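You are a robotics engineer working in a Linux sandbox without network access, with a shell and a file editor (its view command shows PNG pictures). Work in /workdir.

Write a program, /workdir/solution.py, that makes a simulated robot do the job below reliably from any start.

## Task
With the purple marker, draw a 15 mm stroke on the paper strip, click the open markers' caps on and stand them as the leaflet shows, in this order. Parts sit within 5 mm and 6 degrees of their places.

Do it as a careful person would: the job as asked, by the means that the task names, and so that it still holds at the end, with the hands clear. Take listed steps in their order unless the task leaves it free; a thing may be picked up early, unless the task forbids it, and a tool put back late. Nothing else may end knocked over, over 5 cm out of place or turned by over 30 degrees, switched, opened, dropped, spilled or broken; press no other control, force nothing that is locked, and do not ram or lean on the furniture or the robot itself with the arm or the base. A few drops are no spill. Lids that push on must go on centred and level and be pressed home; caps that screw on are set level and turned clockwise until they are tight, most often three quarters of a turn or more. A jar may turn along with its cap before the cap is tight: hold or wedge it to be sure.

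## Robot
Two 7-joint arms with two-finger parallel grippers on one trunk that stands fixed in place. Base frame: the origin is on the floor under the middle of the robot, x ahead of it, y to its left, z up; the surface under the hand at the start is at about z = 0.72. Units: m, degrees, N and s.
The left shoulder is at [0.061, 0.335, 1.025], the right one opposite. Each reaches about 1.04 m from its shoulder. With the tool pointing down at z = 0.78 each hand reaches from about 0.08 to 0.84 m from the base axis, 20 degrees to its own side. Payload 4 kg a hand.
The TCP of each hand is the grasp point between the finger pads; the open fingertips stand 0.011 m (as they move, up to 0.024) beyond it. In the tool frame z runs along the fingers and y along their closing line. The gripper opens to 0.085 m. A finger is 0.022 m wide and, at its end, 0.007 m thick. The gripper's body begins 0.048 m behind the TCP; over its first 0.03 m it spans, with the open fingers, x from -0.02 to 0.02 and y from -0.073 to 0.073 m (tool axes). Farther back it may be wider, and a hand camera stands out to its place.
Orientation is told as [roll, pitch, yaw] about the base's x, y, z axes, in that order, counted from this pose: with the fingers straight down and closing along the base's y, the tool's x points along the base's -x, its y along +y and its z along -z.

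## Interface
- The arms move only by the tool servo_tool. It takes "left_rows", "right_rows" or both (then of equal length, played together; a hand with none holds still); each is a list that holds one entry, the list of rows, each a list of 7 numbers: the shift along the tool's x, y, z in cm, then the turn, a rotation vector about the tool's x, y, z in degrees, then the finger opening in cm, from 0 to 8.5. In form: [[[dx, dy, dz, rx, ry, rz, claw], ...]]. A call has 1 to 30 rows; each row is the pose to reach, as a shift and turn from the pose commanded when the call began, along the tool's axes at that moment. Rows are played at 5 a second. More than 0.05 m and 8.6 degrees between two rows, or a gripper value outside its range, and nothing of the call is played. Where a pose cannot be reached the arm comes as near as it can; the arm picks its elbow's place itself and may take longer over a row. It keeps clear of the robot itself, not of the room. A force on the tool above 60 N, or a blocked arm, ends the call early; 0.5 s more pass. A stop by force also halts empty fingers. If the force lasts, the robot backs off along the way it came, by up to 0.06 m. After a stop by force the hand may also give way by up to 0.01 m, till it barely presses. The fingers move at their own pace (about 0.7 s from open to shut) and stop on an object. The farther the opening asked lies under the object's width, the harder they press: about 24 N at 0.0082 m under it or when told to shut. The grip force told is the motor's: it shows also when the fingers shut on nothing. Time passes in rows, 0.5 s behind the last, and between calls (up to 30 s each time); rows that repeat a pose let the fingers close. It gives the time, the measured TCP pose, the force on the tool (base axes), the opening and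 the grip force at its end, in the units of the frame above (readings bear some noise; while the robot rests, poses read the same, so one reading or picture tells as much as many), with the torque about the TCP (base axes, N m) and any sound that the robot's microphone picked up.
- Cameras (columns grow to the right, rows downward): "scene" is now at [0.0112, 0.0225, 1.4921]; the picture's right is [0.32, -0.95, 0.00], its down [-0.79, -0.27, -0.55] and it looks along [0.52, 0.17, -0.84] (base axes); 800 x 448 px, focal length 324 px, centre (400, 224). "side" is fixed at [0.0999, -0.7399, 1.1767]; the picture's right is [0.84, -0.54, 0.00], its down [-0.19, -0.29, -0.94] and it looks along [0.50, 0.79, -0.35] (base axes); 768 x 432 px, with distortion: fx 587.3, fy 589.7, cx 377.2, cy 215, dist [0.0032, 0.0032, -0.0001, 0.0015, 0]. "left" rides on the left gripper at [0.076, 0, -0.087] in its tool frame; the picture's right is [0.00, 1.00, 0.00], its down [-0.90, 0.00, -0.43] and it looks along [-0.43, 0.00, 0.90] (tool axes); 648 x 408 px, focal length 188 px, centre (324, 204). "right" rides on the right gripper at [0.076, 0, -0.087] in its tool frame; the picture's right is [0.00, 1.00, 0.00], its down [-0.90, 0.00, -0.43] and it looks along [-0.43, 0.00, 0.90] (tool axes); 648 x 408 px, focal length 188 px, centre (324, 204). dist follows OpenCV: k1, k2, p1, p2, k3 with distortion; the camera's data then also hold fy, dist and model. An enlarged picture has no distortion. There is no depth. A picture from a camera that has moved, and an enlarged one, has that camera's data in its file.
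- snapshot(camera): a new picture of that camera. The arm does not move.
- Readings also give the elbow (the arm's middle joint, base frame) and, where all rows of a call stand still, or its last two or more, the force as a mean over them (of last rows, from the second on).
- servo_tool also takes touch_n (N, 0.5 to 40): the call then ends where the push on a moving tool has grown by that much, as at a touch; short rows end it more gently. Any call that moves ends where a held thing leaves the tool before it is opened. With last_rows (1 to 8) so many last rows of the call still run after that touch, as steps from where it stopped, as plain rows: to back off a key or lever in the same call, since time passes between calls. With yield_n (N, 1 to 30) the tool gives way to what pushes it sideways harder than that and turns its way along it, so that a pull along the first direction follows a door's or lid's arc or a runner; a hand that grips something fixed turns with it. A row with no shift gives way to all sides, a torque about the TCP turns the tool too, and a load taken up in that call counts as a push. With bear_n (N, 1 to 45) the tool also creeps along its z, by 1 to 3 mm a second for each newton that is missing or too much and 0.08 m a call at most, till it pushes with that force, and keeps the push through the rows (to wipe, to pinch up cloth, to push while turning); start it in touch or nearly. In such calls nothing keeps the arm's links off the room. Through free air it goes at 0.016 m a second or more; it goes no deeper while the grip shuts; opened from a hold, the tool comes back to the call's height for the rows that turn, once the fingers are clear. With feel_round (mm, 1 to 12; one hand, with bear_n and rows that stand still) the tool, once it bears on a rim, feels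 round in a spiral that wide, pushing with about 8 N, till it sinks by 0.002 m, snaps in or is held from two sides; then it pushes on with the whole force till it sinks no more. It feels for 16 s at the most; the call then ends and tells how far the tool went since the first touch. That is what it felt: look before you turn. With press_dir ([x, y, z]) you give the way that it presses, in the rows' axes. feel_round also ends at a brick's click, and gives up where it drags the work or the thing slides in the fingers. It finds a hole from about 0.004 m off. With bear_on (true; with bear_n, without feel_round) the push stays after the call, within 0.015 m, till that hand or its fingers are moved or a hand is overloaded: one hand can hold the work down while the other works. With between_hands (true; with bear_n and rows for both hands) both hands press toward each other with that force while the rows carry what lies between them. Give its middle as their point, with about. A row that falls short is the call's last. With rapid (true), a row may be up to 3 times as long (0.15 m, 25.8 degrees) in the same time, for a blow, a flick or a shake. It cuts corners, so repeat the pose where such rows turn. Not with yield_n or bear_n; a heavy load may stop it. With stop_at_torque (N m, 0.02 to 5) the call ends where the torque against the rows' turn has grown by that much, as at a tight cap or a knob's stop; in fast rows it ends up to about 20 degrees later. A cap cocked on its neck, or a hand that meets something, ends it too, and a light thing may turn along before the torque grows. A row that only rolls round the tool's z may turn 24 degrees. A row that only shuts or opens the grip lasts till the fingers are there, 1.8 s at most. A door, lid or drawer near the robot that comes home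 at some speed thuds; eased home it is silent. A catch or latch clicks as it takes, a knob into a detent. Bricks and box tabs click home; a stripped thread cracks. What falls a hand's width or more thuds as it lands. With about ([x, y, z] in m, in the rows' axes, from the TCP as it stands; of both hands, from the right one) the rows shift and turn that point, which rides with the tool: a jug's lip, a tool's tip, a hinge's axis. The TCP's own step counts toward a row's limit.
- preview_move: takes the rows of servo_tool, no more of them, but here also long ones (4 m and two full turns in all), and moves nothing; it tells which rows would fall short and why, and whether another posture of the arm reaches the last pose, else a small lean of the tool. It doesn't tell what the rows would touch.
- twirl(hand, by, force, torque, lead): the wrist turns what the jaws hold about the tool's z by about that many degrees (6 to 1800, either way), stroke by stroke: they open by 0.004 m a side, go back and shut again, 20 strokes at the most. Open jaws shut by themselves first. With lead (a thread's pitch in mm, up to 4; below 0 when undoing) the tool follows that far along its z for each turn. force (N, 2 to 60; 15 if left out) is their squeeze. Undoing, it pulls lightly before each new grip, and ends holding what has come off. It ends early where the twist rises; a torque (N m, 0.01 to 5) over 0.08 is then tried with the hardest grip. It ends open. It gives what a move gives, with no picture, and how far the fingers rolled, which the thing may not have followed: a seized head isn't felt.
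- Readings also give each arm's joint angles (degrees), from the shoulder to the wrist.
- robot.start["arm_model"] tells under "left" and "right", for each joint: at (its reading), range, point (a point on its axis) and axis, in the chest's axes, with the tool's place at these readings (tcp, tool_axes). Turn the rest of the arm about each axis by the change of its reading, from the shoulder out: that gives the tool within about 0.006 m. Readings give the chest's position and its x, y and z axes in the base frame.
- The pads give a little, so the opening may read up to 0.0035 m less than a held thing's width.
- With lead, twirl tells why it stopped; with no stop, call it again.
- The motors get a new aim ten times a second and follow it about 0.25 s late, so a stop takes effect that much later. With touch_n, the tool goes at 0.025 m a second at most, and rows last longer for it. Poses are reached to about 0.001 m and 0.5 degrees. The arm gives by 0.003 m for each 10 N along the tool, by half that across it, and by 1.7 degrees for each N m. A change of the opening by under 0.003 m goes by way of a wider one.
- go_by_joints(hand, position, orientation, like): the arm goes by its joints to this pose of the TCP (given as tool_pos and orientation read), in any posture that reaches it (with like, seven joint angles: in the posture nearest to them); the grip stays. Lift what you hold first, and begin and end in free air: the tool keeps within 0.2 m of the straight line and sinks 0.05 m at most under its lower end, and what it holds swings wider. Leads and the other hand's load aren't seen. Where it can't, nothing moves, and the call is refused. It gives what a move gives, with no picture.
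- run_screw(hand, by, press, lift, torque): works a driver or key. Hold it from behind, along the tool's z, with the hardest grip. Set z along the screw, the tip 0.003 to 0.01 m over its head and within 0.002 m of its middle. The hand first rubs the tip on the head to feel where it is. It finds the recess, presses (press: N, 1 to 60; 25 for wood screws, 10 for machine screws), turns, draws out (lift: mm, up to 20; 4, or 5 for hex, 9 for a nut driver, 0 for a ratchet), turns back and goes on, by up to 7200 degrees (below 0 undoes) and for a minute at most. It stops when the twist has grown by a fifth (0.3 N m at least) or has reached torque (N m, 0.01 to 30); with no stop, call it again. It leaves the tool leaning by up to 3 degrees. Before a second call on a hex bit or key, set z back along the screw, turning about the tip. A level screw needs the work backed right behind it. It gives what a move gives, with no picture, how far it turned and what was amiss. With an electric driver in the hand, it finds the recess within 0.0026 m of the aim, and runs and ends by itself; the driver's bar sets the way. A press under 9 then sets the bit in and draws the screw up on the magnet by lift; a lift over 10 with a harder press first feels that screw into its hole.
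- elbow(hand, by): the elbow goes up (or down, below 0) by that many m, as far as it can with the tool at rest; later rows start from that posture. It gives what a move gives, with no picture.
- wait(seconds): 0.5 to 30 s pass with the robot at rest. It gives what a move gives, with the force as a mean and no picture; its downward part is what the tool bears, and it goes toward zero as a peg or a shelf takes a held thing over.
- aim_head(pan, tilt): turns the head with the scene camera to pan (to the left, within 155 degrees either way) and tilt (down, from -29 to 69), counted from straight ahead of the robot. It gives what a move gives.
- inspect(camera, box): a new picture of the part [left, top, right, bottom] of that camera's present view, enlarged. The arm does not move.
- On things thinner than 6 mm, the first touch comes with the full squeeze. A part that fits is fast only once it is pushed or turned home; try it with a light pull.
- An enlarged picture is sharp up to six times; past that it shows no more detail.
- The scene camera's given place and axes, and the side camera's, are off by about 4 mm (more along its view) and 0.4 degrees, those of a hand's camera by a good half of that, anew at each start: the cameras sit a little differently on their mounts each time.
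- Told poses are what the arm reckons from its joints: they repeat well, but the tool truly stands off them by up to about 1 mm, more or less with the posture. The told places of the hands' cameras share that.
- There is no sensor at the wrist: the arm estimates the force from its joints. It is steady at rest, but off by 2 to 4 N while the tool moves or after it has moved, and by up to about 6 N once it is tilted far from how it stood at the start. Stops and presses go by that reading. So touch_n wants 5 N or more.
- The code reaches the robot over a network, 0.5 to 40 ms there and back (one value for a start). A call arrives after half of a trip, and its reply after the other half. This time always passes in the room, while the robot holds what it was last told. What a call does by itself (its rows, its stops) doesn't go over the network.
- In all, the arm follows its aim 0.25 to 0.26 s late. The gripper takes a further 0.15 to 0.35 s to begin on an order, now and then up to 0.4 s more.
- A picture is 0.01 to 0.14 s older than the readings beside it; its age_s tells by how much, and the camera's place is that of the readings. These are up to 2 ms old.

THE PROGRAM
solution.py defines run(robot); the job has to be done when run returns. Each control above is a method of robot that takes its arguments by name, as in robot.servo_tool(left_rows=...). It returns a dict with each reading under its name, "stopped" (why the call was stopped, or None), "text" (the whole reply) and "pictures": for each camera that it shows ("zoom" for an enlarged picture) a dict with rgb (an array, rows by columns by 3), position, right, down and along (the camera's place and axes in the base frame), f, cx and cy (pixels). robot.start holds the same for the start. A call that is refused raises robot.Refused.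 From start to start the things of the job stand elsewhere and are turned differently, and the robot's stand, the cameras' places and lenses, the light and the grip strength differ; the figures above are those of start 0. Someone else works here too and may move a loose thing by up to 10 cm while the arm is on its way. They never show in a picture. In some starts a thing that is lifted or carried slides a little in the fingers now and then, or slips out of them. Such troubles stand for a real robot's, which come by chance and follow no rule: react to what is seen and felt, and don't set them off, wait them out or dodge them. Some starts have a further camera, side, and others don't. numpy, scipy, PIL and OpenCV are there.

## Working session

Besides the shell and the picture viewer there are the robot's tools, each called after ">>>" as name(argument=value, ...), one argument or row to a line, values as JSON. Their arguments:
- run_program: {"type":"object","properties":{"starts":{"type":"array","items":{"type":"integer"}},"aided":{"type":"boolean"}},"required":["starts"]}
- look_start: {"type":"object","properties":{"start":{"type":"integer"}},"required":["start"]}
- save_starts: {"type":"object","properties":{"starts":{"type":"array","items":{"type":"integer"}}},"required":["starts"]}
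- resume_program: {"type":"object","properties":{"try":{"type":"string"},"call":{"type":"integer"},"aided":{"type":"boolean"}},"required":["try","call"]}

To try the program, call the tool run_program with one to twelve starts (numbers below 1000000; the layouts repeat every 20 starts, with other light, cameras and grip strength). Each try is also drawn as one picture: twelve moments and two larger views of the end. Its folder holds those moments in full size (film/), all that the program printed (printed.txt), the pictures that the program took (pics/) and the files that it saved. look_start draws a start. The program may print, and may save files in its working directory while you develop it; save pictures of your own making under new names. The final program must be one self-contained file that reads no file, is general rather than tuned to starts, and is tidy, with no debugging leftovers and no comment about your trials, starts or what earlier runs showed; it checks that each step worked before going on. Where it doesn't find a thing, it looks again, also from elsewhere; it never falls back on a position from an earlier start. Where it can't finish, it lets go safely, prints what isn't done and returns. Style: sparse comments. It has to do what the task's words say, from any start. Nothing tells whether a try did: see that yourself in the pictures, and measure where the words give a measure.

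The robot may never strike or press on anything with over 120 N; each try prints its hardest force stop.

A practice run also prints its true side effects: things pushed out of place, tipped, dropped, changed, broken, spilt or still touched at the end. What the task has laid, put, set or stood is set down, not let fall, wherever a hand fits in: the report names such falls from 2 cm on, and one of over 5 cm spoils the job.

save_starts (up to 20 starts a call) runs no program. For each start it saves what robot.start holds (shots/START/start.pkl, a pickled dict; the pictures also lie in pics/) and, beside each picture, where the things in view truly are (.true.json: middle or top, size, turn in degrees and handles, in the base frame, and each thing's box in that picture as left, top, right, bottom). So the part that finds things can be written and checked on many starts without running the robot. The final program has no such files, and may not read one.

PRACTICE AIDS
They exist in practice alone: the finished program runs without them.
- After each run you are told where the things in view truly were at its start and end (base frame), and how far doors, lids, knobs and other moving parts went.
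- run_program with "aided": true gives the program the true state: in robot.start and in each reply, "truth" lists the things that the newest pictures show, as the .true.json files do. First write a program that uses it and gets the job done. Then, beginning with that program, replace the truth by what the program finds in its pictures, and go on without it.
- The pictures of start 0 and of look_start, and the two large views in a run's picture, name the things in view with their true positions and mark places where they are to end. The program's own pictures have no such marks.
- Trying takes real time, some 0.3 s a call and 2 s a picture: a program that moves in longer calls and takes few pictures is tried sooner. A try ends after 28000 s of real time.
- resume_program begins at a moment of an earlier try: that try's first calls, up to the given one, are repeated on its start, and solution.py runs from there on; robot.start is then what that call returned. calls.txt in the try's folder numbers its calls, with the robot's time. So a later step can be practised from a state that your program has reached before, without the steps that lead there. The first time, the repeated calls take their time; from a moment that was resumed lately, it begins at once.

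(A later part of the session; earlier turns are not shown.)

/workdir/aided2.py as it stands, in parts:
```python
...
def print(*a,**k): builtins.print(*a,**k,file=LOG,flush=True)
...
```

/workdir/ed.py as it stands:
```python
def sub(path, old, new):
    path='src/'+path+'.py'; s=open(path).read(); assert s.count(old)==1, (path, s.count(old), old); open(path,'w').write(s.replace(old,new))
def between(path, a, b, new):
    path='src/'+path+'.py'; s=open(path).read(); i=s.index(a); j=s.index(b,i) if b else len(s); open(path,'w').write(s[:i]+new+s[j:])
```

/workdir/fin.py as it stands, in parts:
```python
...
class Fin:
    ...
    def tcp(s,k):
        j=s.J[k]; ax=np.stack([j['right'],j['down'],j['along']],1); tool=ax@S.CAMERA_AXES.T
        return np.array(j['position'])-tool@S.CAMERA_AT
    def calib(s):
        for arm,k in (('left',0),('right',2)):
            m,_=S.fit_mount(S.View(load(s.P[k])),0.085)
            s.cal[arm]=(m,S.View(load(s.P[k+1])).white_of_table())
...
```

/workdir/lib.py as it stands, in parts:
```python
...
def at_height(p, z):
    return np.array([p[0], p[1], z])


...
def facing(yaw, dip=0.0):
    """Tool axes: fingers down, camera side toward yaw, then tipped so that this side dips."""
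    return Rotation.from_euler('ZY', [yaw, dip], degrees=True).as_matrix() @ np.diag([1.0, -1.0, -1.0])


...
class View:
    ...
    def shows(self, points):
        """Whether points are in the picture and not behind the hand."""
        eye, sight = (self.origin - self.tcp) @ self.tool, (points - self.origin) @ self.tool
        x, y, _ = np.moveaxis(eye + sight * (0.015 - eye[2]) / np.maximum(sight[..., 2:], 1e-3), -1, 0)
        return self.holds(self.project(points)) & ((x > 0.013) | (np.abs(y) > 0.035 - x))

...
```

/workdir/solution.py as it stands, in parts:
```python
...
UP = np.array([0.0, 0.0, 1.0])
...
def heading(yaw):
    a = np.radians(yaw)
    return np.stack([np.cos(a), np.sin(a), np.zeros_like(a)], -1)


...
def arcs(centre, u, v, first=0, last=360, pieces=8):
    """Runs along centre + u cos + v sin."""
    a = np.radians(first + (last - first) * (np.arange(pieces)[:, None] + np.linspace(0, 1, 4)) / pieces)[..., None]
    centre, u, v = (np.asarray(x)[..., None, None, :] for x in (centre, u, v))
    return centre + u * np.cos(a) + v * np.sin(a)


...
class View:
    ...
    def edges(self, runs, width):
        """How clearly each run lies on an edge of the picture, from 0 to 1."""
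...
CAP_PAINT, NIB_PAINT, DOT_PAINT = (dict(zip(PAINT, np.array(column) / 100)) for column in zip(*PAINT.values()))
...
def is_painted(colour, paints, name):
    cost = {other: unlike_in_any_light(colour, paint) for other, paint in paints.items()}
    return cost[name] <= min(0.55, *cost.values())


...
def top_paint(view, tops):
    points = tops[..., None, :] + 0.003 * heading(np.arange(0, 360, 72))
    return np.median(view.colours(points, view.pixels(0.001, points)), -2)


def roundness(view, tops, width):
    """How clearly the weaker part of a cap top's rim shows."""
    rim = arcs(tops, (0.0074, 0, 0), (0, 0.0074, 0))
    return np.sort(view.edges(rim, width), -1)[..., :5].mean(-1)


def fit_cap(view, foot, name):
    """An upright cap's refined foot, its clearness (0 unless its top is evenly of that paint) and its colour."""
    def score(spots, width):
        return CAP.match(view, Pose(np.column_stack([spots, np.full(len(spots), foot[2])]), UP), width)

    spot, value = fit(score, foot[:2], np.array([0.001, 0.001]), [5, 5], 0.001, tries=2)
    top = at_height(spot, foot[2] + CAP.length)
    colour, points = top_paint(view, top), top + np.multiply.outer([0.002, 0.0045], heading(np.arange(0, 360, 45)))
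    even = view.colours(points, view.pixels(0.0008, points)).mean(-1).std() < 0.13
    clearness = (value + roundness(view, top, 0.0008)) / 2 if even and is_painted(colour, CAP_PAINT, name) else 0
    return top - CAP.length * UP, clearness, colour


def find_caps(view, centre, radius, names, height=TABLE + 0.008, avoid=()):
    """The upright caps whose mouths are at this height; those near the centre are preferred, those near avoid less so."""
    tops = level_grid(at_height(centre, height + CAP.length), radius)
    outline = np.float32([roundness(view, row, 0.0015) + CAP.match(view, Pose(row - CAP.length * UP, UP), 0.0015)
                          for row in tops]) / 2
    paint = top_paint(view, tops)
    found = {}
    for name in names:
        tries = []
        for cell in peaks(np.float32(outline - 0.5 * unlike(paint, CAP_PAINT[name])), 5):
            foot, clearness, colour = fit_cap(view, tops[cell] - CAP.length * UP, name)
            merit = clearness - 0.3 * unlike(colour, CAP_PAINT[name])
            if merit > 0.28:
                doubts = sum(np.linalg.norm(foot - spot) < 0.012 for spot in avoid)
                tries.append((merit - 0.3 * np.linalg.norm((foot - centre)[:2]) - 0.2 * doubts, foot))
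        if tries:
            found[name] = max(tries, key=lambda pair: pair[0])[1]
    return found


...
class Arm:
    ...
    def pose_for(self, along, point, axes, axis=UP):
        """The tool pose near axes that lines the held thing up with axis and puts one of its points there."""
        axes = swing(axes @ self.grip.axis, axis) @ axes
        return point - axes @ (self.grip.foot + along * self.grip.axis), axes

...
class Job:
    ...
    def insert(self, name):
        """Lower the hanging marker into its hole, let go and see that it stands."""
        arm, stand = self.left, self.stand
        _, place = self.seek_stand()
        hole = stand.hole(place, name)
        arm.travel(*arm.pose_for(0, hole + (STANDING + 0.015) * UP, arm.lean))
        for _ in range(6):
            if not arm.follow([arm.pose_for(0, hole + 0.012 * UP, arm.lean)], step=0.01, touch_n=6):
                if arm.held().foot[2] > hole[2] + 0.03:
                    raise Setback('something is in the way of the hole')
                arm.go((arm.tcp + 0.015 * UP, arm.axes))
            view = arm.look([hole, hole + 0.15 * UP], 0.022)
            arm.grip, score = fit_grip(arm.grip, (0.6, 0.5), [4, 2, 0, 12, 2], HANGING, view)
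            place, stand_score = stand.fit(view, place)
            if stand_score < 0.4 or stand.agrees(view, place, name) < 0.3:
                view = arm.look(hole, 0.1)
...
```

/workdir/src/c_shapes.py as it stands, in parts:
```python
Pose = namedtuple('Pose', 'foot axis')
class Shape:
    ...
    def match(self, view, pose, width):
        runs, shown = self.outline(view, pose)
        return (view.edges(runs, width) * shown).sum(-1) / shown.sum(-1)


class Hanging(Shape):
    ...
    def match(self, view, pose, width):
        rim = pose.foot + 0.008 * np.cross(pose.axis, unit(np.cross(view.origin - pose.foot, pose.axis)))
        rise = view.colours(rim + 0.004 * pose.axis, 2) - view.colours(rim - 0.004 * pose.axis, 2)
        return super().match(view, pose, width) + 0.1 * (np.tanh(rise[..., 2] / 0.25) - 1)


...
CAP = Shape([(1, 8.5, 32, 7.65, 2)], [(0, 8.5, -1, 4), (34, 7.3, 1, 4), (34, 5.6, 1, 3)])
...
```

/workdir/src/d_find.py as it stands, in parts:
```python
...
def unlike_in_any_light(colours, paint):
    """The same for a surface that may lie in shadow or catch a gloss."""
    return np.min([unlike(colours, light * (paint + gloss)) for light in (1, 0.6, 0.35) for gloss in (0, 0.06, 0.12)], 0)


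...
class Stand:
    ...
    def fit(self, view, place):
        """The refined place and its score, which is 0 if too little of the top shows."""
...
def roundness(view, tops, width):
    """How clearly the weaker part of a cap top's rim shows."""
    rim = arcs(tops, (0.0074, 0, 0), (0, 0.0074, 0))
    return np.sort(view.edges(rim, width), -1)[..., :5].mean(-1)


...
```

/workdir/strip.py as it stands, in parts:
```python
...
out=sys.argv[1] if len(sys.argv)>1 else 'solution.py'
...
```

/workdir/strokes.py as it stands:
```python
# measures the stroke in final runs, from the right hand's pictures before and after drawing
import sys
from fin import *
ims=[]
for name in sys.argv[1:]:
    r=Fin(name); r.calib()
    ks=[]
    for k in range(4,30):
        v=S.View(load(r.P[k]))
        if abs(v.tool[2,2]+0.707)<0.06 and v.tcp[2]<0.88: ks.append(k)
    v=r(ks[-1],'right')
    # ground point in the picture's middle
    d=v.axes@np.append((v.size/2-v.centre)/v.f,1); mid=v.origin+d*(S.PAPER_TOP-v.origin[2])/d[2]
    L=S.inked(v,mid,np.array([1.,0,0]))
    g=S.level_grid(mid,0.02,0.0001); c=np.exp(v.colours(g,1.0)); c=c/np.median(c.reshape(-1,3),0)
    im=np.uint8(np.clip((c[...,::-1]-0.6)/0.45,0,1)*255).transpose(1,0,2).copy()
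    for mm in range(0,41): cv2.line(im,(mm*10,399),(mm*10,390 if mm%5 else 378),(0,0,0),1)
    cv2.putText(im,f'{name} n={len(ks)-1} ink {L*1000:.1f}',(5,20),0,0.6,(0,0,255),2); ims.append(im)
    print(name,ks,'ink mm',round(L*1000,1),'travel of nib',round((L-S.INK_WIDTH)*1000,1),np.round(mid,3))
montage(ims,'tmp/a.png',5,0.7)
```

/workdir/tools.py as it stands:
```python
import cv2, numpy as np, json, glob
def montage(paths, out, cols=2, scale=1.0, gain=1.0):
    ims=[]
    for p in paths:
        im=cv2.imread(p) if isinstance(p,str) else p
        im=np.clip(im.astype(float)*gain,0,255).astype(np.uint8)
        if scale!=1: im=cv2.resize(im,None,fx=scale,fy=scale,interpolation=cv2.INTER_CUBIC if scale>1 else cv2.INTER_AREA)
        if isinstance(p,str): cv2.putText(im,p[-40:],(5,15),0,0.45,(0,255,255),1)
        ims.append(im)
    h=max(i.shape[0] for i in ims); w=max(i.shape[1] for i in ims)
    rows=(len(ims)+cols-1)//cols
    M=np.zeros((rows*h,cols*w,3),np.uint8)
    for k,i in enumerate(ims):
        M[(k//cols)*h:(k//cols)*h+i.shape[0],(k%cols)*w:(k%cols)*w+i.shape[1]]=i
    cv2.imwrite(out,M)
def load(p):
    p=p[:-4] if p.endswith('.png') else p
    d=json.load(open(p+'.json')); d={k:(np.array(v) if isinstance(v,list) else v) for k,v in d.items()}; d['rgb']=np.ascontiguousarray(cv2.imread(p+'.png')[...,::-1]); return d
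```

```bash
cd /workdir && cat > t61.py <<'EOF'
import sys
from fin import *
from multiprocessing import Pool
def one(name):
    r=Fin(name); r.calib(); out=[]; rng=np.random.default_rng(1)
    for k in range(len(r.P)):
        t=r.tcp(k)
        peg=abs(t[2]-0.815)<0.004 and t[1]>0.2 and abs(r.J[k]['f']-840)<15
        stood=k>=len(r.P)-8
        if peg or stood:
            v=r(k); lean=S.facing(-25,-20)
            if peg:
                foot=v.tcp-(0.024*S.UP-lean@S.PADS)-0.05*S.UP; foot[2]=S.TABLE+0.008
            else:
                foot=v.tcp+lean@S.PADS-0.05*S.UP-S.CAP.length*S.UP
            def old(spots,width): return S.CAP.match(v,S.Pose(np.column_stack([spots,np.full(len(spots),foot[2])]),S.UP),width)
            def new(spots,width):
                feet=np.column_stack([spots,np.full(len(spots),foot[2])])
                return (S.CAP.match(v,S.Pose(feet,S.UP),width)+S.roundness(v,feet+S.CAP.length*S.UP,width))/2
            res={}
            starts=foot[:2]+np.vstack([[0,0],rng.uniform(-0.003,0.003,(5,2))])
            for nm,f in (('old',old),('new',new)):
                res[nm]=[S.fit(f,s0,np.array([0.001,0.001]),[5,5],0.001,tries=2) for s0 in starts]
            ref=np.median([x[0] for x in res['new']],0)
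            bad={nm:sum(np.linalg.norm(x[0]-ref)>0.0015 for x in res[nm]) for nm in res}
            d=(np.median([x[0] for x in res['old']],0)-ref)*1000
            so=res['old'][0][0]; oldclear=(res['old'][0][1]+S.roundness(v,S.at_height(so,foot[2]+S.CAP.length),0.0008))/2
            out.append((name,k,peg,bad['old'],bad['new'],d[0],d[1],oldclear,res['new'][0][1]))
    return out
if __name__=='__main__':
    R=[x for o in Pool(2).map(one,sys.argv[1:]) for x in o]
    for peg in (True,False):
        A=np.array([x[3:] for x in R if x[2]==peg],float)
        print('peg' if peg else 'stood',len(A),'bad old/new',A[:,0].sum(),A[:,1].sum(),'diff mean',A[:,2:4].mean(0).round(2),'std',A[:,2:4].std(0).round(2),'clear old',np.percentile(A[:,4],[0,5,50]).round(3),'new',np.percentile(A[:,5],[0,5,50]).round(3))
    for x in R:
        if x[3] or x[4] or np.hypot(x[5],x[6])>0.7: print(x[:5],np.round(x[5:],2))
EOF
time python3 t61.py 121010 236531 102092 309693 294514 686775 460536 281897 743438 452839
```

```text
peg 81 bad old/new 24.0 0.0 diff mean [ 0.18 -0.12] std [0.69 0.43] clear old [0.265 0.474 0.589] new [0.462 0.48  0.561]
stood 80 bad old/new 13.0 0.0 diff mean [ 0.11 -0.05] std [0.32 0.21] clear old [0.45  0.499 0.597] new [0.445 0.482 0.56 ]
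('121010', 153, np.False_, np.int64(1), np.int64(0)) [0.14 0.05 0.5  0.48]
('236531', 76, True, np.int64(6), np.int64(0)) [ 5.92 -3.6   0.27  0.49]
('236531', 78, True, np.int64(6), np.int64(0)) [ 1.79 -1.12  0.38  0.48]
('236531', 153, np.False_, np.int64(3), np.int64(0)) [ 0.84 -0.59  0.48  0.52]
('236531', 159, np.False_, np.int64(6), np.int64(0)) [ 1.52 -0.09  0.47  0.45]
('236531', 160, np.False_, np.int64(3), np.int64(0)) [ 0.79 -0.14  0.45  0.52]
('309693', 73, True, np.int64(1), np.int64(0)) [ 0.02 -0.15  0.49  0.51]
('686775', 64, True, np.int64(3), np.int64(0)) [ 0.83 -0.42  0.5   0.48]
('686775', 151, np.False_, np.int64(0), np.int64(0)) [-0.63  0.54  0.5   0.48]
('460536', 62, True, np.int64(1), np.int64(0)) [0.01 0.01 0.53 0.5 ]
('281897', 70, True, np.int64(3), np.int64(0)) [ 0.46 -0.18  0.45  0.46]
('452839', 62, True, np.int64(2), np.int64(0)) [ 0.01 -0.01  0.53  0.51]
('452839', 70, True, np.int64(2), np.int64(0)) [ 0.07 -0.24  0.47  0.5 ]
('452839', 145, np.False_, np.int64(0), np.int64(0)) [ 0.68 -0.25  0.58  0.56]
('452839', 147, np.False_, np.int64(0), np.int64(0)) [ 0.76 -0.29  0.55  0.53]
('452839', 149, np.False_, np.int64(0), np.int64(0)) [-1.28  0.61  0.52  0.47]
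real	0m59.566s
user	1m37.431s
sys	0m4.312s
```

```bash
cd /workdir && cp solution.py keep/final_032.py && python3 - <<'EOF'
from ed import *
sub('d_find','''        return CAP.match(view, Pose(np.column_stack([spots, np.full(len(spots), foot[2])]), UP), width)

    spot, value = fit(''','''        return cap_outline(view, np.column_stack([spots, np.full(len(spots), foot[2] + CAP.length)]), width)

    spot, clearness = fit(''')
sub('d_find','''    clearness = (value + roundness(view, top, 0.0008)) / 2 if even and is_painted(colour, CAP_PAINT, name) else 0
    return top - CAP.length * UP, clearness, colour
''','''    return top - CAP.length * UP, clearness if even and is_painted(colour, CAP_PAINT, name) else 0, colour
''')
between('d_find','def roundness(','def fit_cap(','''def cap_outline(view, tops, width):
    """How clearly upright caps show: by their whole outline, and by the weaker part of the top's rim."""
    rim = np.sort(view.edges(arcs(tops, (0.0074, 0, 0), (0, 0.0074, 0)), width), -1)[..., :5].mean(-1)
    return (CAP.match(view, Pose(tops - CAP.length * UP, UP), width) + rim) / 2


''')
between('d_find','    outline = np.float32([roundness(','    paint = top_paint(view, tops)','''    outline = np.float32([cap_outline(view, row, 0.0015) for row in tops])
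''')
sub('g_job','''arm.pose_for(0, hole + 0.012 * UP, arm.lean)], step=0.01, touch_n=6):''','''arm.pose_for(0, hole + 0.012 * UP, arm.lean)], step=0.01, touch_n=9):''')
EOF
grep -n "roundness" src/*.py; python3 strip.py; diff keep/final_032.py solution.py
cat > t62.py <<'EOF'
import sys
from fin import *
spec=importlib.util.spec_from_file_location('O','keep/final_032.py'); O=importlib.util.module_from_spec(spec); spec.loader.exec_module(O)
from multiprocessing import Pool
def one(name):
    r=Fin(name); r.calib(); out=[]; lean=S.facing(-25,-20); names=list(S.PAINT); feet={}; surv=[]
    for k in range(len(r.P)):
        t=r.tcp(k)
        if abs(t[2]-0.815)<0.004 and t[1]>0.2 and abs(r.J[k]['f']-840)<15 and len(feet)<8:
            foot=r(k).tcp-(0.024*S.UP-lean@S.PADS)-0.05*S.UP
            surv.append((k-1,len(feet))); feet[names[len(feet)]]=foot
    for k,n in surv:
        v=r(k); spot=S.at_height(v.tcp+0.11*S.heading(-25),S.TABLE)
        for tag,M in (('old',O),('new',S)):
            f=M.find_caps(v,spot,0.117,names)
            for i,nm in enumerate(names):
                if i>=n:
                    if nm not in f: out.append((tag,'miss',name,k,nm))
                    elif np.linalg.norm((f[nm]-feet[nm])[:2])>0.004: out.append((tag,'wrong',name,k,nm,np.round((f[nm]-feet[nm])*1000)))
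                elif nm in f: out.append((tag,'ghost',name,k,nm,np.round((f[nm]-spot)*1000)))
    return out
if __name__=='__main__':
    for o in Pool(2).map(one,sys.argv[1:]):
        for x in o: print(*x)
EOF
time python3 t62.py 121010 236531 102092 309693 294514 686775 460536 281897 743438 452839
```

```text
unused {'__init__', '_'}
undefined set()
1252 lines; []
544,547c544,547
< def roundness(view, tops, width):
<     """How clearly the weaker part of a cap top's rim shows."""
<     rim = arcs(tops, (0.0074, 0, 0), (0, 0.0074, 0))
<     return np.sort(view.edges(rim, width), -1)[..., :5].mean(-1)
---
> def cap_outline(view, tops, width):
>     """How clearly upright caps show: by their whole outline, and by the weaker part of the top's rim."""
>     rim = np.sort(view.edges(arcs(tops, (0.0074, 0, 0), (0, 0.0074, 0)), width), -1)[..., :5].mean(-1)
>     return (CAP.match(view, Pose(tops - CAP.length * UP, UP), width) + rim) / 2
553c553
<         return CAP.match(view, Pose(np.column_stack([spots, np.full(len(spots), foot[2])]), UP), width)
---
>         return cap_outline(view, np.column_stack([spots, np.full(len(spots), foot[2] + CAP.length)]), width)
555c555
<     spot, value = fit(score, foot[:2], np.array([0.001, 0.001]), [5, 5], 0.001, tries=2)
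---
>     spot, clearness = fit(score, foot[:2], np.array([0.001, 0.001]), [5, 5], 0.001, tries=2)
559,560c559
<     clearness = (value + roundness(view, top, 0.0008)) / 2 if even and is_painted(colour, CAP_PAINT, name) else 0
<     return top - CAP.length * UP, clearness, colour
---
>     return top - CAP.length * UP, clearness if even and is_painted(colour, CAP_PAINT, name) else 0, colour
566,567c565
<     outline = np.float32([roundness(view, row, 0.0015) + CAP.match(view, Pose(row - CAP.length * UP, UP), 0.0015)
<                           for row in tops]) / 2
---
>     outline = np.float32([cap_outline(view, row, 0.0015) for row in tops])
1149c1147
<             if not arm.follow([arm.pose_for(0, hole + 0.012 * UP, arm.lean)], step=0.01, touch_n=6):
---
>             if not arm.follow([arm.pose_for(0, hole + 0.012 * UP, arm.lean)], step=0.01, touch_n=9):
real	3m20.797s
user	5m35.487s
sys	0m1.245s
```

```bash
cd /workdir && cat > t63.py <<'EOF'
import sys
from fin import *
spec=importlib.util.spec_from_file_location('O','keep/final_032.py'); O=importlib.util.module_from_spec(spec); spec.loader.exec_module(O)
from multiprocessing import Pool
def one(name):
    r=Fin(name); r.calib(); out=[]; lean=S.facing(-25,-20); names=list(S.PAINT); N=len(r.P)
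    tops={nm:r(N-8+i).tcp+lean@S.PADS-0.05*S.UP for i,nm in enumerate(names)}
    ks=[k for k in range(N-8) if abs(r.tcp(k)[2]-0.932)<0.005 and r.J[k]['f']>860 and r.tcp(k)[1]>-0.05]
    for n,k in enumerate(ks[-8:]):
        v=r(k)
        for i,nm in enumerate(names):
            if v.shows(tops[nm]+0.012*S.heading(np.arange(0,360,90))).all():
                row=[i<=n]
                for M in (O,S):
                    _,c,col=M.fit_cap(v,tops[nm]-S.CAP.length*S.UP,nm)
                    row.append(c*(S.unlike_in_any_light(col,S.CAP_PAINT[nm])<S.unlike_in_any_light(col,S.BAMBOO)))
                out.append(row)
    return out
if __name__=='__main__':
    A=np.array([x for o in Pool(2).map(one,sys.argv[1:]) for x in o],float)
    for there in (1,0):
        B=A[A[:,0]==there]; print(there,len(B),np.percentile(B[:,1],[0,5,50,95,100]).round(2),np.percentile(B[:,2],[0,5,50,95,100]).round(2))
EOF
time python3 t63.py 121010 236531 102092 309693 294514 686775 460536 281897 743438 452839
```

```text
1 9 [0.53 0.55 0.63 0.7  0.71] [0.47 0.49 0.55 0.65 0.65]
0 15 [0. 0. 0. 0. 0.] [0. 0. 0. 0. 0.]
real	0m7.130s
user	0m11.420s
sys	0m0.836s
```

```bash
cd /workdir; cp solution.py keep/final_033.py
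```

```text
(no output)
```

>>> run_program(
  starts=[948600,927741,342942,931943,456684,467485,322846,866427,882028,784469],
)

```text
start 948600: the program ran to its end; ended at 1351 s after 719 calls; force stops 0; side effects: none; picture: runs/033_start948600/film.png
truly, at the start (base frame, m): purple marker middle [0.485, -0.075, 0.738], turned -94.0 degrees; paper strip middle [0.625, 0.072, 0.724], its own corners [[0.476, 0.118, 0.722], [0.477, 0.024, 0.736], [0.774, 0.028, 0.733], [0.773, 0.123, 0.721]], 100% lying open; bamboo stand middle [0.54, 0.195, 0.743], turned -87.0 degrees; yellow marker middle [0.479, -0.168, 0.738], turned -94.0 degrees; orange marker middle [0.488, -0.013, 0.738], turned -93.0 degrees; pink marker middle [0.475, -0.23, 0.738], turned -94.0 degrees; lime marker middle [0.481, -0.137, 0.738], turned -94.0 degrees; teal marker middle [0.487, -0.044, 0.738], turned -94.0 degrees; brown marker middle [0.477, -0.197, 0.738], turned -94.0 degrees; grey marker middle [0.483, -0.106, 0.738], turned -93.0 degrees; yellow marker cap middle [0.516, 0.467, 0.745], turned -94.0 degrees; orange marker cap middle [0.558, 0.423, 0.745], turned -94.0 degrees; pink marker cap middle [0.521, 0.551, 0.745], turned -94.0 degrees; purple marker cap middle [0.563, 0.507, 0.745], turned -94.0 degrees; lime marker cap middle [0.514, 0.426, 0.745], turned -94.0 degrees; teal marker cap middle [0.565, 0.549, 0.745], turned -94.0 degrees
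truly, at the end (base frame, m): purple marker middle [0.572, 0.134, 0.794], turned 29.0 degrees; paper strip middle [0.625, 0.073, 0.724], its own corners [[0.476, 0.118, 0.722], [0.478, 0.024, 0.736], [0.775, 0.028, 0.733], [0.773, 0.123, 0.721]], 100% lying open; bamboo stand middle [0.54, 0.195, 0.743], turned -87.0 degrees; yellow marker middle [0.566, 0.26, 0.794], turned 34.0 degrees; orange marker middle [0.569, 0.218, 0.794], turned -13.0 degrees; pink marker middle [0.57, 0.175, 0.794], turned 10.0 degrees; lime marker middle [0.521, 0.257, 0.794], turned 9.0 degrees; teal marker middle [0.522, 0.215, 0.794], turned 8.0 degrees; brown marker middle [0.525, 0.173, 0.794], turned -34.0 degrees; grey marker middle [0.526, 0.132, 0.794], turned -14.0 degrees; yellow marker cap middle [0.566, 0.26, 0.849], turned -88.0 degrees; orange marker cap middle [0.569, 0.218, 0.849], turned -89.0 degrees; pink marker cap middle [0.57, 0.175, 0.849], turned -91.0 degrees; purple marker cap middle [0.572, 0.134, 0.849], turned -97.0 degrees; lime marker cap middle [0.521, 0.257, 0.849], turned -92.0 degrees; teal marker cap middle [0.522, 0.215, 0.849], turned -94.0 degrees
All done.

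start 927741: the program ran to its end; ended at 1325 s after 741 calls; force stops 0; side effects: none; picture: runs/033_start927741/film.png
truly, at the start (base frame, m): purple marker middle [0.566, -0.268, 0.738], turned -94.0 degrees; paper strip middle [0.725, -0.128, 0.724], its own corners [[0.576, -0.082, 0.722], [0.578, -0.175, 0.739], [0.869, -0.168, 0.747], [0.872, -0.077, 0.727]], 100% lying open; bamboo stand middle [0.624, 0.001, 0.743], turned 99.0 degrees; yellow marker middle [0.558, -0.361, 0.738], turned -94.0 degrees; orange marker middle [0.57, -0.206, 0.738], turned -94.0 degrees; pink marker middle [0.553, -0.423, 0.738], turned -95.0 degrees; lime marker middle [0.561, -0.33, 0.738], turned -95.0 degrees; teal marker middle [0.568, -0.237, 0.738], turned -95.0 degrees; brown marker middle [0.556, -0.39, 0.738], turned -94.0 degrees; grey marker middle [0.563, -0.299, 0.738], turned -94.0 degrees; yellow marker cap middle [0.606, 0.274, 0.745], turned -94.0 degrees; orange marker cap middle [0.647, 0.228, 0.745], turned -94.0 degrees; pink marker cap middle [0.613, 0.357, 0.745], turned -94.0 degrees; purple marker cap middle [0.653, 0.312, 0.745], turned -94.0 degrees; lime marker cap middle [0.603, 0.232, 0.745], turned -94.0 degrees; teal marker cap middle [0.657, 0.354, 0.745], turned -94.0 degrees
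truly, at the end (base frame, m): purple marker middle [0.586, 0.06, 0.794], turned 30.0 degrees; paper strip middle [0.725, -0.128, 0.724], its own corners [[0.576, -0.083, 0.722], [0.578, -0.176, 0.739], [0.869, -0.168, 0.747], [0.873, -0.077, 0.727]], 99% lying open; bamboo stand middle [0.624, 0.001, 0.743], turned 99.0 degrees; yellow marker middle [0.604, -0.065, 0.794], turned 30.0 degrees; orange marker middle [0.598, -0.024, 0.794], turned -36.0 degrees; pink marker middle [0.593, 0.018, 0.794], turned 7.0 degrees; lime marker middle [0.649, -0.059, 0.794], turned -14.0 degrees; teal marker middle [0.643, -0.017, 0.794], turned 7.0 degrees; brown marker middle [0.637, 0.024, 0.794], turned -36.0 degrees; grey marker middle [0.631, 0.065, 0.794], turned -14.0 degrees; yellow marker cap middle [0.604, -0.065, 0.849], turned -96.0 degrees; orange marker cap middle [0.598, -0.024, 0.849], turned -96.0 degrees; pink marker cap middle [0.593, 0.018, 0.849], turned -96.0 degrees; purple marker cap middle [0.586, 0.06, 0.849], turned -99.0 degrees; lime marker cap middle [0.649, -0.059, 0.849], turned -115.0 degrees; teal marker cap middle [0.643, -0.017, 0.849], turned -96.0 degrees
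All done.

start 342942: the program ran to its end; ended at 1261 s after 706 calls; force stops 0; side effects: none; picture: runs/033_start342942/film.png
truly, at the start (base frame, m): purple marker middle [0.528, -0.128, 0.738], turned -94.0 degrees; paper strip middle [0.676, 0.077, 0.724], its own corners [[0.53, 0.13, 0.722], [0.526, 0.036, 0.735], [0.822, 0.029, 0.746], [0.826, 0.119, 0.72]], 100% lying open; bamboo stand middle [0.615, 0.212, 0.743], turned 173.0 degrees; yellow marker middle [0.522, -0.221, 0.738], turned -94.0 degrees; orange marker middle [0.532, -0.066, 0.738], turned -94.0 degrees; pink marker middle [0.518, -0.283, 0.738], turned -94.0 degrees; lime marker middle [0.524, -0.19, 0.738], turned -94.0 degrees; teal marker middle [0.53, -0.097, 0.738], turned -94.0 degrees; brown marker middle [0.52, -0.25, 0.738], turned -94.0 degrees; grey marker middle [0.526, -0.159, 0.738], turned -94.0 degrees; yellow marker cap middle [0.562, 0.414, 0.745], turned -94.0 degrees; orange marker cap middle [0.603, 0.369, 0.745], turned -94.0 degrees; pink marker cap middle [0.568, 0.498, 0.745], turned -94.0 degrees; purple marker cap middle [0.609, 0.453, 0.745], turned -94.0 degrees; lime marker cap middle [0.56, 0.372, 0.745], turned -94.0 degrees; teal marker cap middle [0.612, 0.495, 0.745], turned -94.0 degrees
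truly, at the end (base frame, m): purple marker middle [0.549, 0.191, 0.794], turned 26.0 degrees; paper strip middle [0.676, 0.078, 0.724], its own corners [[0.531, 0.134, 0.722], [0.526, 0.04, 0.735], [0.822, 0.027, 0.744], [0.827, 0.118, 0.72]], 100% lying open; bamboo stand middle [0.615, 0.212, 0.743], turned 173.0 degrees; yellow marker middle [0.675, 0.176, 0.794], turned 32.0 degrees; orange marker middle [0.633, 0.182, 0.794], turned -14.0 degrees; pink marker middle [0.591, 0.186, 0.794], turned 9.0 degrees; lime marker middle [0.679, 0.221, 0.794], turned 9.0 degrees; teal marker middle [0.638, 0.227, 0.794], turned 8.0 degrees; brown marker middle [0.597, 0.232, 0.794], turned -34.0 degrees; grey marker middle [0.554, 0.237, 0.794], turned -14.0 degrees; yellow marker cap middle [0.675, 0.176, 0.85], turned -89.0 degrees; orange marker cap middle [0.632, 0.182, 0.85], turned -97.0 degrees; pink marker cap middle [0.59, 0.186, 0.849], turned -94.0 degrees; purple marker cap middle [0.548, 0.191, 0.849], turned -102.0 degrees; lime marker cap middle [0.679, 0.221, 0.85], turned -91.0 degrees; teal marker cap middle [0.638, 0.227, 0.85], turned -97.0 degrees
All done.

start 931943: the program ran to its end; ended at 1261 s after 715 calls; force stops 0; side effects: none; picture: runs/033_start931943/film.png
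truly, at the start (base frame, m): purple marker middle [0.539, -0.126, 0.738], turned -89.0 degrees; paper strip middle [0.676, 0.023, 0.726], its own corners [[0.526, 0.066, 0.723], [0.529, -0.026, 0.744], [0.826, -0.02, 0.734], [0.822, 0.075, 0.72]], 100% lying open; bamboo stand middle [0.656, 0.123, 0.745], turned -52.0 degrees; yellow marker middle [0.54, -0.219, 0.738], turned -89.0 degrees; orange marker middle [0.539, -0.064, 0.738], turned -89.0 degrees; pink marker middle [0.541, -0.281, 0.738], turned -89.0 degrees; lime marker middle [0.54, -0.188, 0.738], turned -89.0 degrees; teal marker middle [0.539, -0.095, 0.738], turned -89.0 degrees; brown marker middle [0.541, -0.248, 0.738], turned -89.0 degrees; grey marker middle [0.54, -0.157, 0.738], turned -89.0 degrees; yellow marker cap middle [0.532, 0.417, 0.745], turned -89.0 degrees; orange marker cap middle [0.577, 0.376, 0.745], turned -89.0 degrees; pink marker cap middle [0.531, 0.501, 0.745], turned -89.0 degrees; purple marker cap middle [0.576, 0.46, 0.745], turned -89.0 degrees; lime marker cap middle [0.533, 0.375, 0.745], turned -89.0 degrees; teal marker cap middle [0.575, 0.502, 0.745], turned -89.0 degrees
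truly, at the end (base frame, m): purple marker middle [0.717, 0.093, 0.796], turned 32.0 degrees; paper strip middle [0.676, 0.023, 0.726], its own corners [[0.526, 0.066, 0.723], [0.529, -0.026, 0.744], [0.826, -0.02, 0.733], [0.823, 0.075, 0.72]], 100% lying open; bamboo stand middle [0.656, 0.123, 0.745], turned -52.0 degrees; yellow marker middle [0.64, 0.192, 0.794], turned 33.0 degrees; orange marker middle [0.665, 0.159, 0.795], turned -15.0 degrees; pink marker middle [0.691, 0.126, 0.795], turned 10.0 degrees; lime marker middle [0.603, 0.164, 0.794], turned 10.0 degrees; teal marker middle [0.629, 0.131, 0.795], turned 9.0 degrees; brown marker middle [0.654, 0.097, 0.796], turned -13.0 degrees; grey marker middle [0.681, 0.064, 0.796], turned -13.0 degrees; yellow marker cap middle [0.639, 0.193, 0.849], turned -87.0 degrees; orange marker cap middle [0.665, 0.16, 0.85], turned -87.0 degrees; pink marker cap middle [0.691, 0.126, 0.851], turned -90.0 degrees; purple marker cap middle [0.716, 0.094, 0.852], turned -89.0 degrees; lime marker cap middle [0.603, 0.165, 0.85], turned -88.0 degrees; teal marker cap middle [0.629, 0.132, 0.85], turned -88.0 degrees
All done.

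start 456684: the program ran to its end; ended at 1296 s after 719 calls; force stops 0; side effects: none; picture: runs/033_start456684/film.png
truly, at the start (base frame, m): purple marker middle [0.512, -0.195, 0.738], turned -93.0 degrees; paper strip middle [0.675, -0.027, 0.724], its own corners [[0.526, 0.019, 0.72], [0.527, -0.074, 0.738], [0.824, -0.072, 0.733], [0.823, 0.023, 0.72]], 100% lying open; bamboo stand middle [0.635, 0.141, 0.745], turned 50.0 degrees; yellow marker middle [0.508, -0.288, 0.738], turned -93.0 degrees; orange marker middle [0.515, -0.133, 0.738], turned -93.0 degrees; pink marker middle [0.505, -0.35, 0.738], turned -93.0 degrees; lime marker middle [0.51, -0.257, 0.738], turned -93.0 degrees; teal marker middle [0.514, -0.164, 0.738], turned -93.0 degrees; brown marker middle [0.507, -0.318, 0.738], turned -93.0 degrees; grey marker middle [0.511, -0.226, 0.738], turned -93.0 degrees; yellow marker cap middle [0.535, 0.348, 0.745], turned -93.0 degrees; orange marker cap middle [0.578, 0.304, 0.745], turned -93.0 degrees; pink marker cap middle [0.539, 0.431, 0.745], turned -93.0 degrees; purple marker cap middle [0.581, 0.387, 0.745], turned -93.0 degrees; lime marker cap middle [0.534, 0.306, 0.745], turned -93.0 degrees; teal marker cap middle [0.583, 0.429, 0.745], turned -93.0 degrees
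truly, at the end (base frame, m): purple marker middle [0.651, 0.208, 0.796], turned 32.0 degrees; paper strip middle [0.674, -0.027, 0.724], its own corners [[0.525, 0.019, 0.72], [0.527, -0.074, 0.738], [0.824, -0.072, 0.733], [0.822, 0.023, 0.72]], 100% lying open; bamboo stand middle [0.634, 0.141, 0.745], turned 50.0 degrees; yellow marker middle [0.57, 0.112, 0.794], turned 31.0 degrees; orange marker middle [0.597, 0.143, 0.795], turned -13.0 degrees; pink marker middle [0.624, 0.175, 0.795], turned -37.0 degrees; lime marker middle [0.606, 0.082, 0.795], turned 10.0 degrees; teal marker middle [0.633, 0.114, 0.795], turned 8.0 degrees; brown marker middle [0.66, 0.145, 0.796], turned -36.0 degrees; grey marker middle [0.687, 0.178, 0.796], turned -12.0 degrees; yellow marker cap middle [0.57, 0.112, 0.849], turned -99.0 degrees; orange marker cap middle [0.596, 0.143, 0.85], turned -90.0 degrees; pink marker cap middle [0.623, 0.175, 0.851], turned -140.0 degrees; purple marker cap middle [0.65, 0.208, 0.851], turned -92.0 degrees; lime marker cap middle [0.605, 0.082, 0.85], turned -95.0 degrees; teal marker cap middle [0.632, 0.114, 0.85], turned -92.0 degrees
All done.

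start 467485: the program ran to its end; ended at 1299 s after 729 calls; force stops 0; side effects: none; picture: runs/033_start467485/film.png
truly, at the start (base frame, m): purple marker middle [0.508, -0.132, 0.738], turned -92.0 degrees; paper strip middle [0.675, 0.023, 0.724], its own corners [[0.526, 0.069, 0.72], [0.527, -0.024, 0.738], [0.824, -0.022, 0.733], [0.823, 0.073, 0.72]], 100% lying open; bamboo stand middle [0.561, 0.176, 0.743], turned 109.0 degrees; yellow marker middle [0.505, -0.225, 0.738], turned -92.0 degrees; orange marker middle [0.511, -0.07, 0.738], turned -92.0 degrees; pink marker middle [0.502, -0.287, 0.738], turned -92.0 degrees; lime marker middle [0.506, -0.194, 0.738], turned -92.0 degrees; teal marker middle [0.51, -0.101, 0.738], turned -92.0 degrees; brown marker middle [0.503, -0.255, 0.738], turned -92.0 degrees; grey marker middle [0.507, -0.163, 0.738], turned -92.0 degrees; yellow marker cap middle [0.529, 0.411, 0.745], turned -92.0 degrees; orange marker cap middle [0.571, 0.367, 0.745], turned -92.0 degrees; pink marker cap middle [0.532, 0.495, 0.745], turned -92.0 degrees; purple marker cap middle [0.574, 0.451, 0.745], turned -92.0 degrees; lime marker cap middle [0.527, 0.369, 0.745], turned -92.0 degrees; teal marker cap middle [0.576, 0.493, 0.745], turned -92.0 degrees
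truly, at the end (base frame, m): purple marker middle [0.513, 0.225, 0.794], turned 8.0 degrees; paper strip middle [0.675, 0.022, 0.724], its own corners [[0.526, 0.068, 0.72], [0.527, -0.025, 0.738], [0.824, -0.022, 0.733], [0.823, 0.072, 0.72]], 100% lying open; bamboo stand middle [0.561, 0.176, 0.743], turned 109.0 degrees; yellow marker middle [0.554, 0.107, 0.794], turned 32.0 degrees; orange marker middle [0.541, 0.146, 0.794], turned -11.0 degrees; pink marker middle [0.527, 0.185, 0.794], turned 8.0 degrees; lime marker middle [0.597, 0.121, 0.794], turned 8.0 degrees; teal marker middle [0.584, 0.161, 0.794], turned 10.0 degrees; brown marker middle [0.57, 0.201, 0.794], turned -38.0 degrees; grey marker middle [0.557, 0.242, 0.794], turned -14.0 degrees; yellow marker cap middle [0.554, 0.107, 0.849], turned -92.0 degrees; orange marker cap middle [0.541, 0.146, 0.849], turned -89.0 degrees; pink marker cap middle [0.527, 0.185, 0.849], turned -93.0 degrees; purple marker cap middle [0.513, 0.225, 0.849], turned -115.0 degrees; lime marker cap middle [0.597, 0.121, 0.849], turned -93.0 degrees; teal marker cap middle [0.584, 0.161, 0.849], turned -89.0 degrees
the grey marker does not go into its slot; looking again
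All done.

start 322846: the program ran to its end; ended at 1287 s after 712 calls; force stops 0; side effects: none; picture: runs/033_start322846/film.png
truly, at the start (base frame, m): purple marker middle [0.529, -0.279, 0.738], turned -90.0 degrees; paper strip middle [0.675, -0.078, 0.728], its own corners [[0.526, -0.034, 0.724], [0.536, -0.114, 0.769], [0.824, -0.12, 0.742], [0.821, -0.026, 0.724]], 96% lying open; bamboo stand middle [0.628, -0.004, 0.743], turned 104.0 degrees; yellow marker middle [0.528, -0.372, 0.738], turned -90.0 degrees; orange marker middle [0.529, -0.217, 0.738], turned -90.0 degrees; pink marker middle [0.528, -0.434, 0.738], turned -90.0 degrees; lime marker middle [0.529, -0.341, 0.738], turned -90.0 degrees; teal marker middle [0.529, -0.248, 0.738], turned -90.0 degrees; brown marker middle [0.528, -0.402, 0.738], turned -90.0 degrees; grey marker middle [0.529, -0.31, 0.738], turned -90.0 degrees; yellow marker cap middle [0.529, 0.264, 0.745], turned -90.0 degrees; orange marker cap middle [0.573, 0.222, 0.745], turned -90.0 degrees; pink marker cap middle [0.53, 0.348, 0.745], turned -90.0 degrees; purple marker cap middle [0.573, 0.306, 0.745], turned -90.0 degrees; lime marker cap middle [0.529, 0.222, 0.745], turned -90.0 degrees; teal marker cap middle [0.574, 0.348, 0.745], turned -90.0 degrees
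truly, at the end (base frame, m): purple marker middle [0.584, 0.05, 0.794], turned 34.0 degrees; paper strip middle [0.673, -0.082, 0.732], its own corners [[0.535, -0.041, 0.762], [0.547, -0.135, 0.767], [0.817, -0.123, 0.754], [0.818, -0.032, 0.725]], 92% lying open; bamboo stand middle [0.629, -0.003, 0.743], turned 105.0 degrees; yellow marker middle [0.616, -0.072, 0.794], turned 33.0 degrees; orange marker middle [0.606, -0.031, 0.794], turned -11.0 degrees; pink marker middle [0.595, 0.009, 0.794], turned 6.0 degrees; lime marker middle [0.66, -0.06, 0.794], turned 9.0 degrees; teal marker middle [0.649, -0.02, 0.794], turned -12.0 degrees; brown marker middle [0.639, 0.021, 0.794], turned -12.0 degrees; grey marker middle [0.628, 0.062, 0.794], turned -15.0 degrees; yellow marker cap middle [0.615, -0.072, 0.849], turned -88.0 degrees; orange marker cap middle [0.605, -0.031, 0.849], turned -84.0 degrees; pink marker cap middle [0.594, 0.009, 0.849], turned -96.0 degrees; purple marker cap middle [0.584, 0.05, 0.849], turned -86.0 degrees; lime marker cap middle [0.659, -0.06, 0.85], turned -91.0 degrees; teal marker cap middle [0.649, -0.02, 0.85], turned -113.0 degrees
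All done.

start 866427: the program ran to its end; ended at 1287 s after 713 calls; force stops 0; side effects: none; picture: runs/033_start866427/film.png
truly, at the start (base frame, m): purple marker middle [0.572, -0.124, 0.738], turned -86.0 degrees; paper strip middle [0.675, 0.023, 0.724], its own corners [[0.526, 0.069, 0.72], [0.527, -0.024, 0.738], [0.824, -0.022, 0.733], [0.823, 0.073, 0.72]], 100% lying open; bamboo stand middle [0.629, 0.192, 0.745], turned -174.0 degrees; yellow marker middle [0.578, -0.217, 0.738], turned -86.0 degrees; orange marker middle [0.568, -0.062, 0.738], turned -86.0 degrees; pink marker middle [0.582, -0.279, 0.738], turned -86.0 degrees; lime marker middle [0.576, -0.186, 0.738], turned -86.0 degrees; teal marker middle [0.57, -0.093, 0.738], turned -86.0 degrees; brown marker middle [0.58, -0.246, 0.738], turned -86.0 degrees; grey marker middle [0.574, -0.155, 0.738], turned -86.0 degrees; yellow marker cap middle [0.537, 0.418, 0.745], turned -86.0 degrees; orange marker cap middle [0.583, 0.379, 0.745], turned -86.0 degrees; pink marker cap middle [0.532, 0.502, 0.745], turned -86.0 degrees; purple marker cap middle [0.578, 0.463, 0.745], turned -86.0 degrees; lime marker cap middle [0.539, 0.376, 0.745], turned -86.0 degrees; teal marker cap middle [0.576, 0.505, 0.745], turned -86.0 degrees
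truly, at the end (base frame, m): purple marker middle [0.569, 0.156, 0.794], turned 34.0 degrees; paper strip middle [0.675, 0.023, 0.724], its own corners [[0.525, 0.068, 0.72], [0.527, -0.024, 0.738], [0.824, -0.022, 0.733], [0.822, 0.073, 0.72]], 100% lying open; bamboo stand middle [0.629, 0.192, 0.745], turned -174.0 degrees; yellow marker middle [0.693, 0.17, 0.796], turned 31.0 degrees; orange marker middle [0.652, 0.165, 0.796], turned -14.0 degrees; pink marker middle [0.61, 0.161, 0.795], turned 9.0 degrees; lime marker middle [0.688, 0.215, 0.796], turned 9.0 degrees; teal marker middle [0.647, 0.211, 0.796], turned 10.0 degrees; brown marker middle [0.605, 0.206, 0.795], turned -33.0 degrees; grey marker middle [0.563, 0.201, 0.794], turned -11.0 degrees; yellow marker cap middle [0.692, 0.17, 0.852], turned -86.0 degrees; orange marker cap middle [0.651, 0.165, 0.851], turned -82.0 degrees; pink marker cap middle [0.609, 0.161, 0.85], turned -87.0 degrees; purple marker cap middle [0.568, 0.156, 0.849], turned -83.0 degrees; lime marker cap middle [0.687, 0.215, 0.852], turned -86.0 degrees; teal marker cap middle [0.646, 0.21, 0.851], turned -85.0 degrees
All done.

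start 882028: the program ran to its end; ended at 1339 s after 730 calls; force stops 0; side effects: none; picture: runs/033_start882028/film.png
truly, at the start (base frame, m): purple marker middle [0.442, -0.237, 0.738], turned -90.0 degrees; paper strip middle [0.575, -0.077, 0.724], its own corners [[0.426, -0.032, 0.722], [0.427, -0.126, 0.735], [0.724, -0.122, 0.732], [0.723, -0.027, 0.721]], 100% lying open; bamboo stand middle [0.467, 0.002, 0.743], turned -137.0 degrees; yellow marker middle [0.442, -0.33, 0.738], turned -90.0 degrees; orange marker middle [0.443, -0.175, 0.738], turned -90.0 degrees; pink marker middle [0.442, -0.392, 0.738], turned -90.0 degrees; lime marker middle [0.442, -0.299, 0.738], turned -90.0 degrees; teal marker middle [0.443, -0.206, 0.738], turned -90.0 degrees; brown marker middle [0.442, -0.359, 0.738], turned -90.0 degrees; grey marker middle [0.442, -0.268, 0.738], turned -90.0 degrees; yellow marker cap middle [0.444, 0.306, 0.745], turned -90.0 degrees; orange marker cap middle [0.487, 0.264, 0.745], turned -90.0 degrees; pink marker cap middle [0.444, 0.39, 0.745], turned -90.0 degrees; purple marker cap middle [0.488, 0.348, 0.745], turned -90.0 degrees; lime marker cap middle [0.443, 0.264, 0.745], turned -90.0 degrees; teal marker cap middle [0.488, 0.39, 0.745], turned -90.0 degrees
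truly, at the end (base frame, m): purple marker middle [0.441, -0.062, 0.794], turned 54.0 degrees; paper strip middle [0.576, -0.078, 0.724], its own corners [[0.427, -0.032, 0.721], [0.428, -0.127, 0.733], [0.725, -0.123, 0.732], [0.723, -0.028, 0.721]], 100% lying open; bamboo stand middle [0.467, 0.002, 0.743], turned -137.0 degrees; yellow marker middle [0.532, 0.025, 0.794], turned 31.0 degrees; orange marker middle [0.502, -0.004, 0.794], turned -14.0 degrees; pink marker middle [0.471, -0.033, 0.794], turned 9.0 degrees; lime marker middle [0.501, 0.057, 0.794], turned 10.0 degrees; teal marker middle [0.471, 0.03, 0.794], turned 9.0 degrees; brown marker middle [0.44, 0.001, 0.794], turned -35.0 degrees; grey marker middle [0.409, -0.029, 0.794], turned -14.0 degrees; yellow marker cap middle [0.532, 0.025, 0.849], turned -89.0 degrees; orange marker cap middle [0.502, -0.004, 0.849], turned -90.0 degrees; pink marker cap middle [0.471, -0.033, 0.849], turned -87.0 degrees; purple marker cap middle [0.441, -0.062, 0.849], turned -68.0 degrees; lime marker cap middle [0.501, 0.057, 0.849], turned -85.0 degrees; teal marker cap middle [0.471, 0.03, 0.849], turned -90.0 degrees
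All done.

start 784469: the program ran to its end; ended at 1249 s after 713 calls; force stops 0; side effects: none; picture: runs/033_start784469/film.png
truly, at the start (base frame, m): purple marker middle [0.593, -0.213, 0.738], turned -91.0 degrees; paper strip middle [0.715, -0.023, 0.724], its own corners [[0.569, 0.031, 0.722], [0.565, -0.063, 0.735], [0.861, -0.067, 0.75], [0.866, 0.02, 0.72]], 100% lying open; bamboo stand middle [0.691, 0.163, 0.745], turned -9.0 degrees; yellow marker middle [0.591, -0.306, 0.738], turned -91.0 degrees; orange marker middle [0.594, -0.151, 0.738], turned -91.0 degrees; pink marker middle [0.59, -0.368, 0.738], turned -91.0 degrees; lime marker middle [0.592, -0.275, 0.738], turned -91.0 degrees; teal marker middle [0.594, -0.182, 0.738], turned -91.0 degrees; brown marker middle [0.591, -0.335, 0.738], turned -91.0 degrees; grey marker middle [0.593, -0.244, 0.738], turned -91.0 degrees; yellow marker cap middle [0.601, 0.331, 0.745], turned -91.0 degrees; orange marker cap middle [0.645, 0.288, 0.745], turned -91.0 degrees; pink marker cap middle [0.603, 0.415, 0.745], turned -91.0 degrees; purple marker cap middle [0.646, 0.372, 0.745], turned -91.0 degrees; lime marker cap middle [0.601, 0.289, 0.745], turned -91.0 degrees; teal marker cap middle [0.647, 0.414, 0.745], turned -91.0 degrees
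truly, at the end (base frame, m): purple marker middle [0.757, 0.182, 0.796], turned 35.0 degrees; paper strip middle [0.715, -0.022, 0.724], its own corners [[0.568, 0.031, 0.722], [0.565, -0.063, 0.735], [0.86, -0.067, 0.749], [0.865, 0.02, 0.72]], 100% lying open; bamboo stand middle [0.691, 0.163, 0.745], turned -9.0 degrees; yellow marker middle [0.633, 0.202, 0.794], turned 35.0 degrees; orange marker middle [0.674, 0.196, 0.795], turned -14.0 degrees; pink marker middle [0.717, 0.189, 0.795], turned 8.0 degrees; lime marker middle [0.625, 0.157, 0.794], turned 11.0 degrees; teal marker middle [0.667, 0.151, 0.795], turned 9.0 degrees; brown marker middle [0.708, 0.143, 0.796], turned -36.0 degrees; grey marker middle [0.749, 0.137, 0.796], turned 10.0 degrees; yellow marker cap middle [0.632, 0.203, 0.849], turned -87.0 degrees; orange marker cap middle [0.673, 0.197, 0.85], turned -88.0 degrees; pink marker cap middle [0.716, 0.19, 0.851], turned -91.0 degrees; purple marker cap middle [0.756, 0.183, 0.851], turned -88.0 degrees; lime marker cap middle [0.624, 0.158, 0.85], turned -88.0 degrees; teal marker cap middle [0.666, 0.152, 0.85], turned -90.0 degrees
All done.
```

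```bash
cd /workdir; N="948600 927741 342942 931943 456684 467485 322846 866427 882028 784469"; python3 strokes.py $N; cp tmp/a.png tmp/b.png; cat > ends.py <<'EOF'
import sys
from fin import *
ims=[]
for n in sys.argv[1:]:
    r=Fin(n); im=cv2.imread(r.P[-9]); im=np.uint8(np.clip(im*(200/np.percentile(im,90)),0,255))[30:-30,110:-110].copy(); cv2.putText(im,n,(5,20),0,0.7,(0,0,255),2); ims.append(im)
montage(ims,'tmp/a.png',5,0.8)
EOF
python3 ends.py $N
```

```text
948600 [12, 13] ink mm 17.1 travel of nib 15.3 [0.653 0.091 0.721]
927741 [12, 13] ink mm 17.9 travel of nib 16.1 [ 0.754 -0.11   0.721]
342942 [12, 13] ink mm 18.1 travel of nib 16.3 [0.747 0.091 0.721]
931943 [12, 13] ink mm 19.0 travel of nib 17.2 [0.557 0.042 0.721]
456684 [12, 13] ink mm 17.2 travel of nib 15.4 [ 0.704 -0.007  0.721]
467485 [12, 13] ink mm 17.7 travel of nib 15.9 [0.709 0.04  0.721]
322846 [12, 13] ink mm 17.8 travel of nib 16.0 [ 0.749 -0.058  0.721]
866427 [12, 13] ink mm 18.4 travel of nib 16.6 [0.708 0.042 0.721]
882028 [12, 13] ink mm 17.3 travel of nib 15.5 [ 0.676 -0.059  0.721]
784469 [12, 13] ink mm 17.6 travel of nib 15.8 [ 0.739 -0.004  0.721]
```

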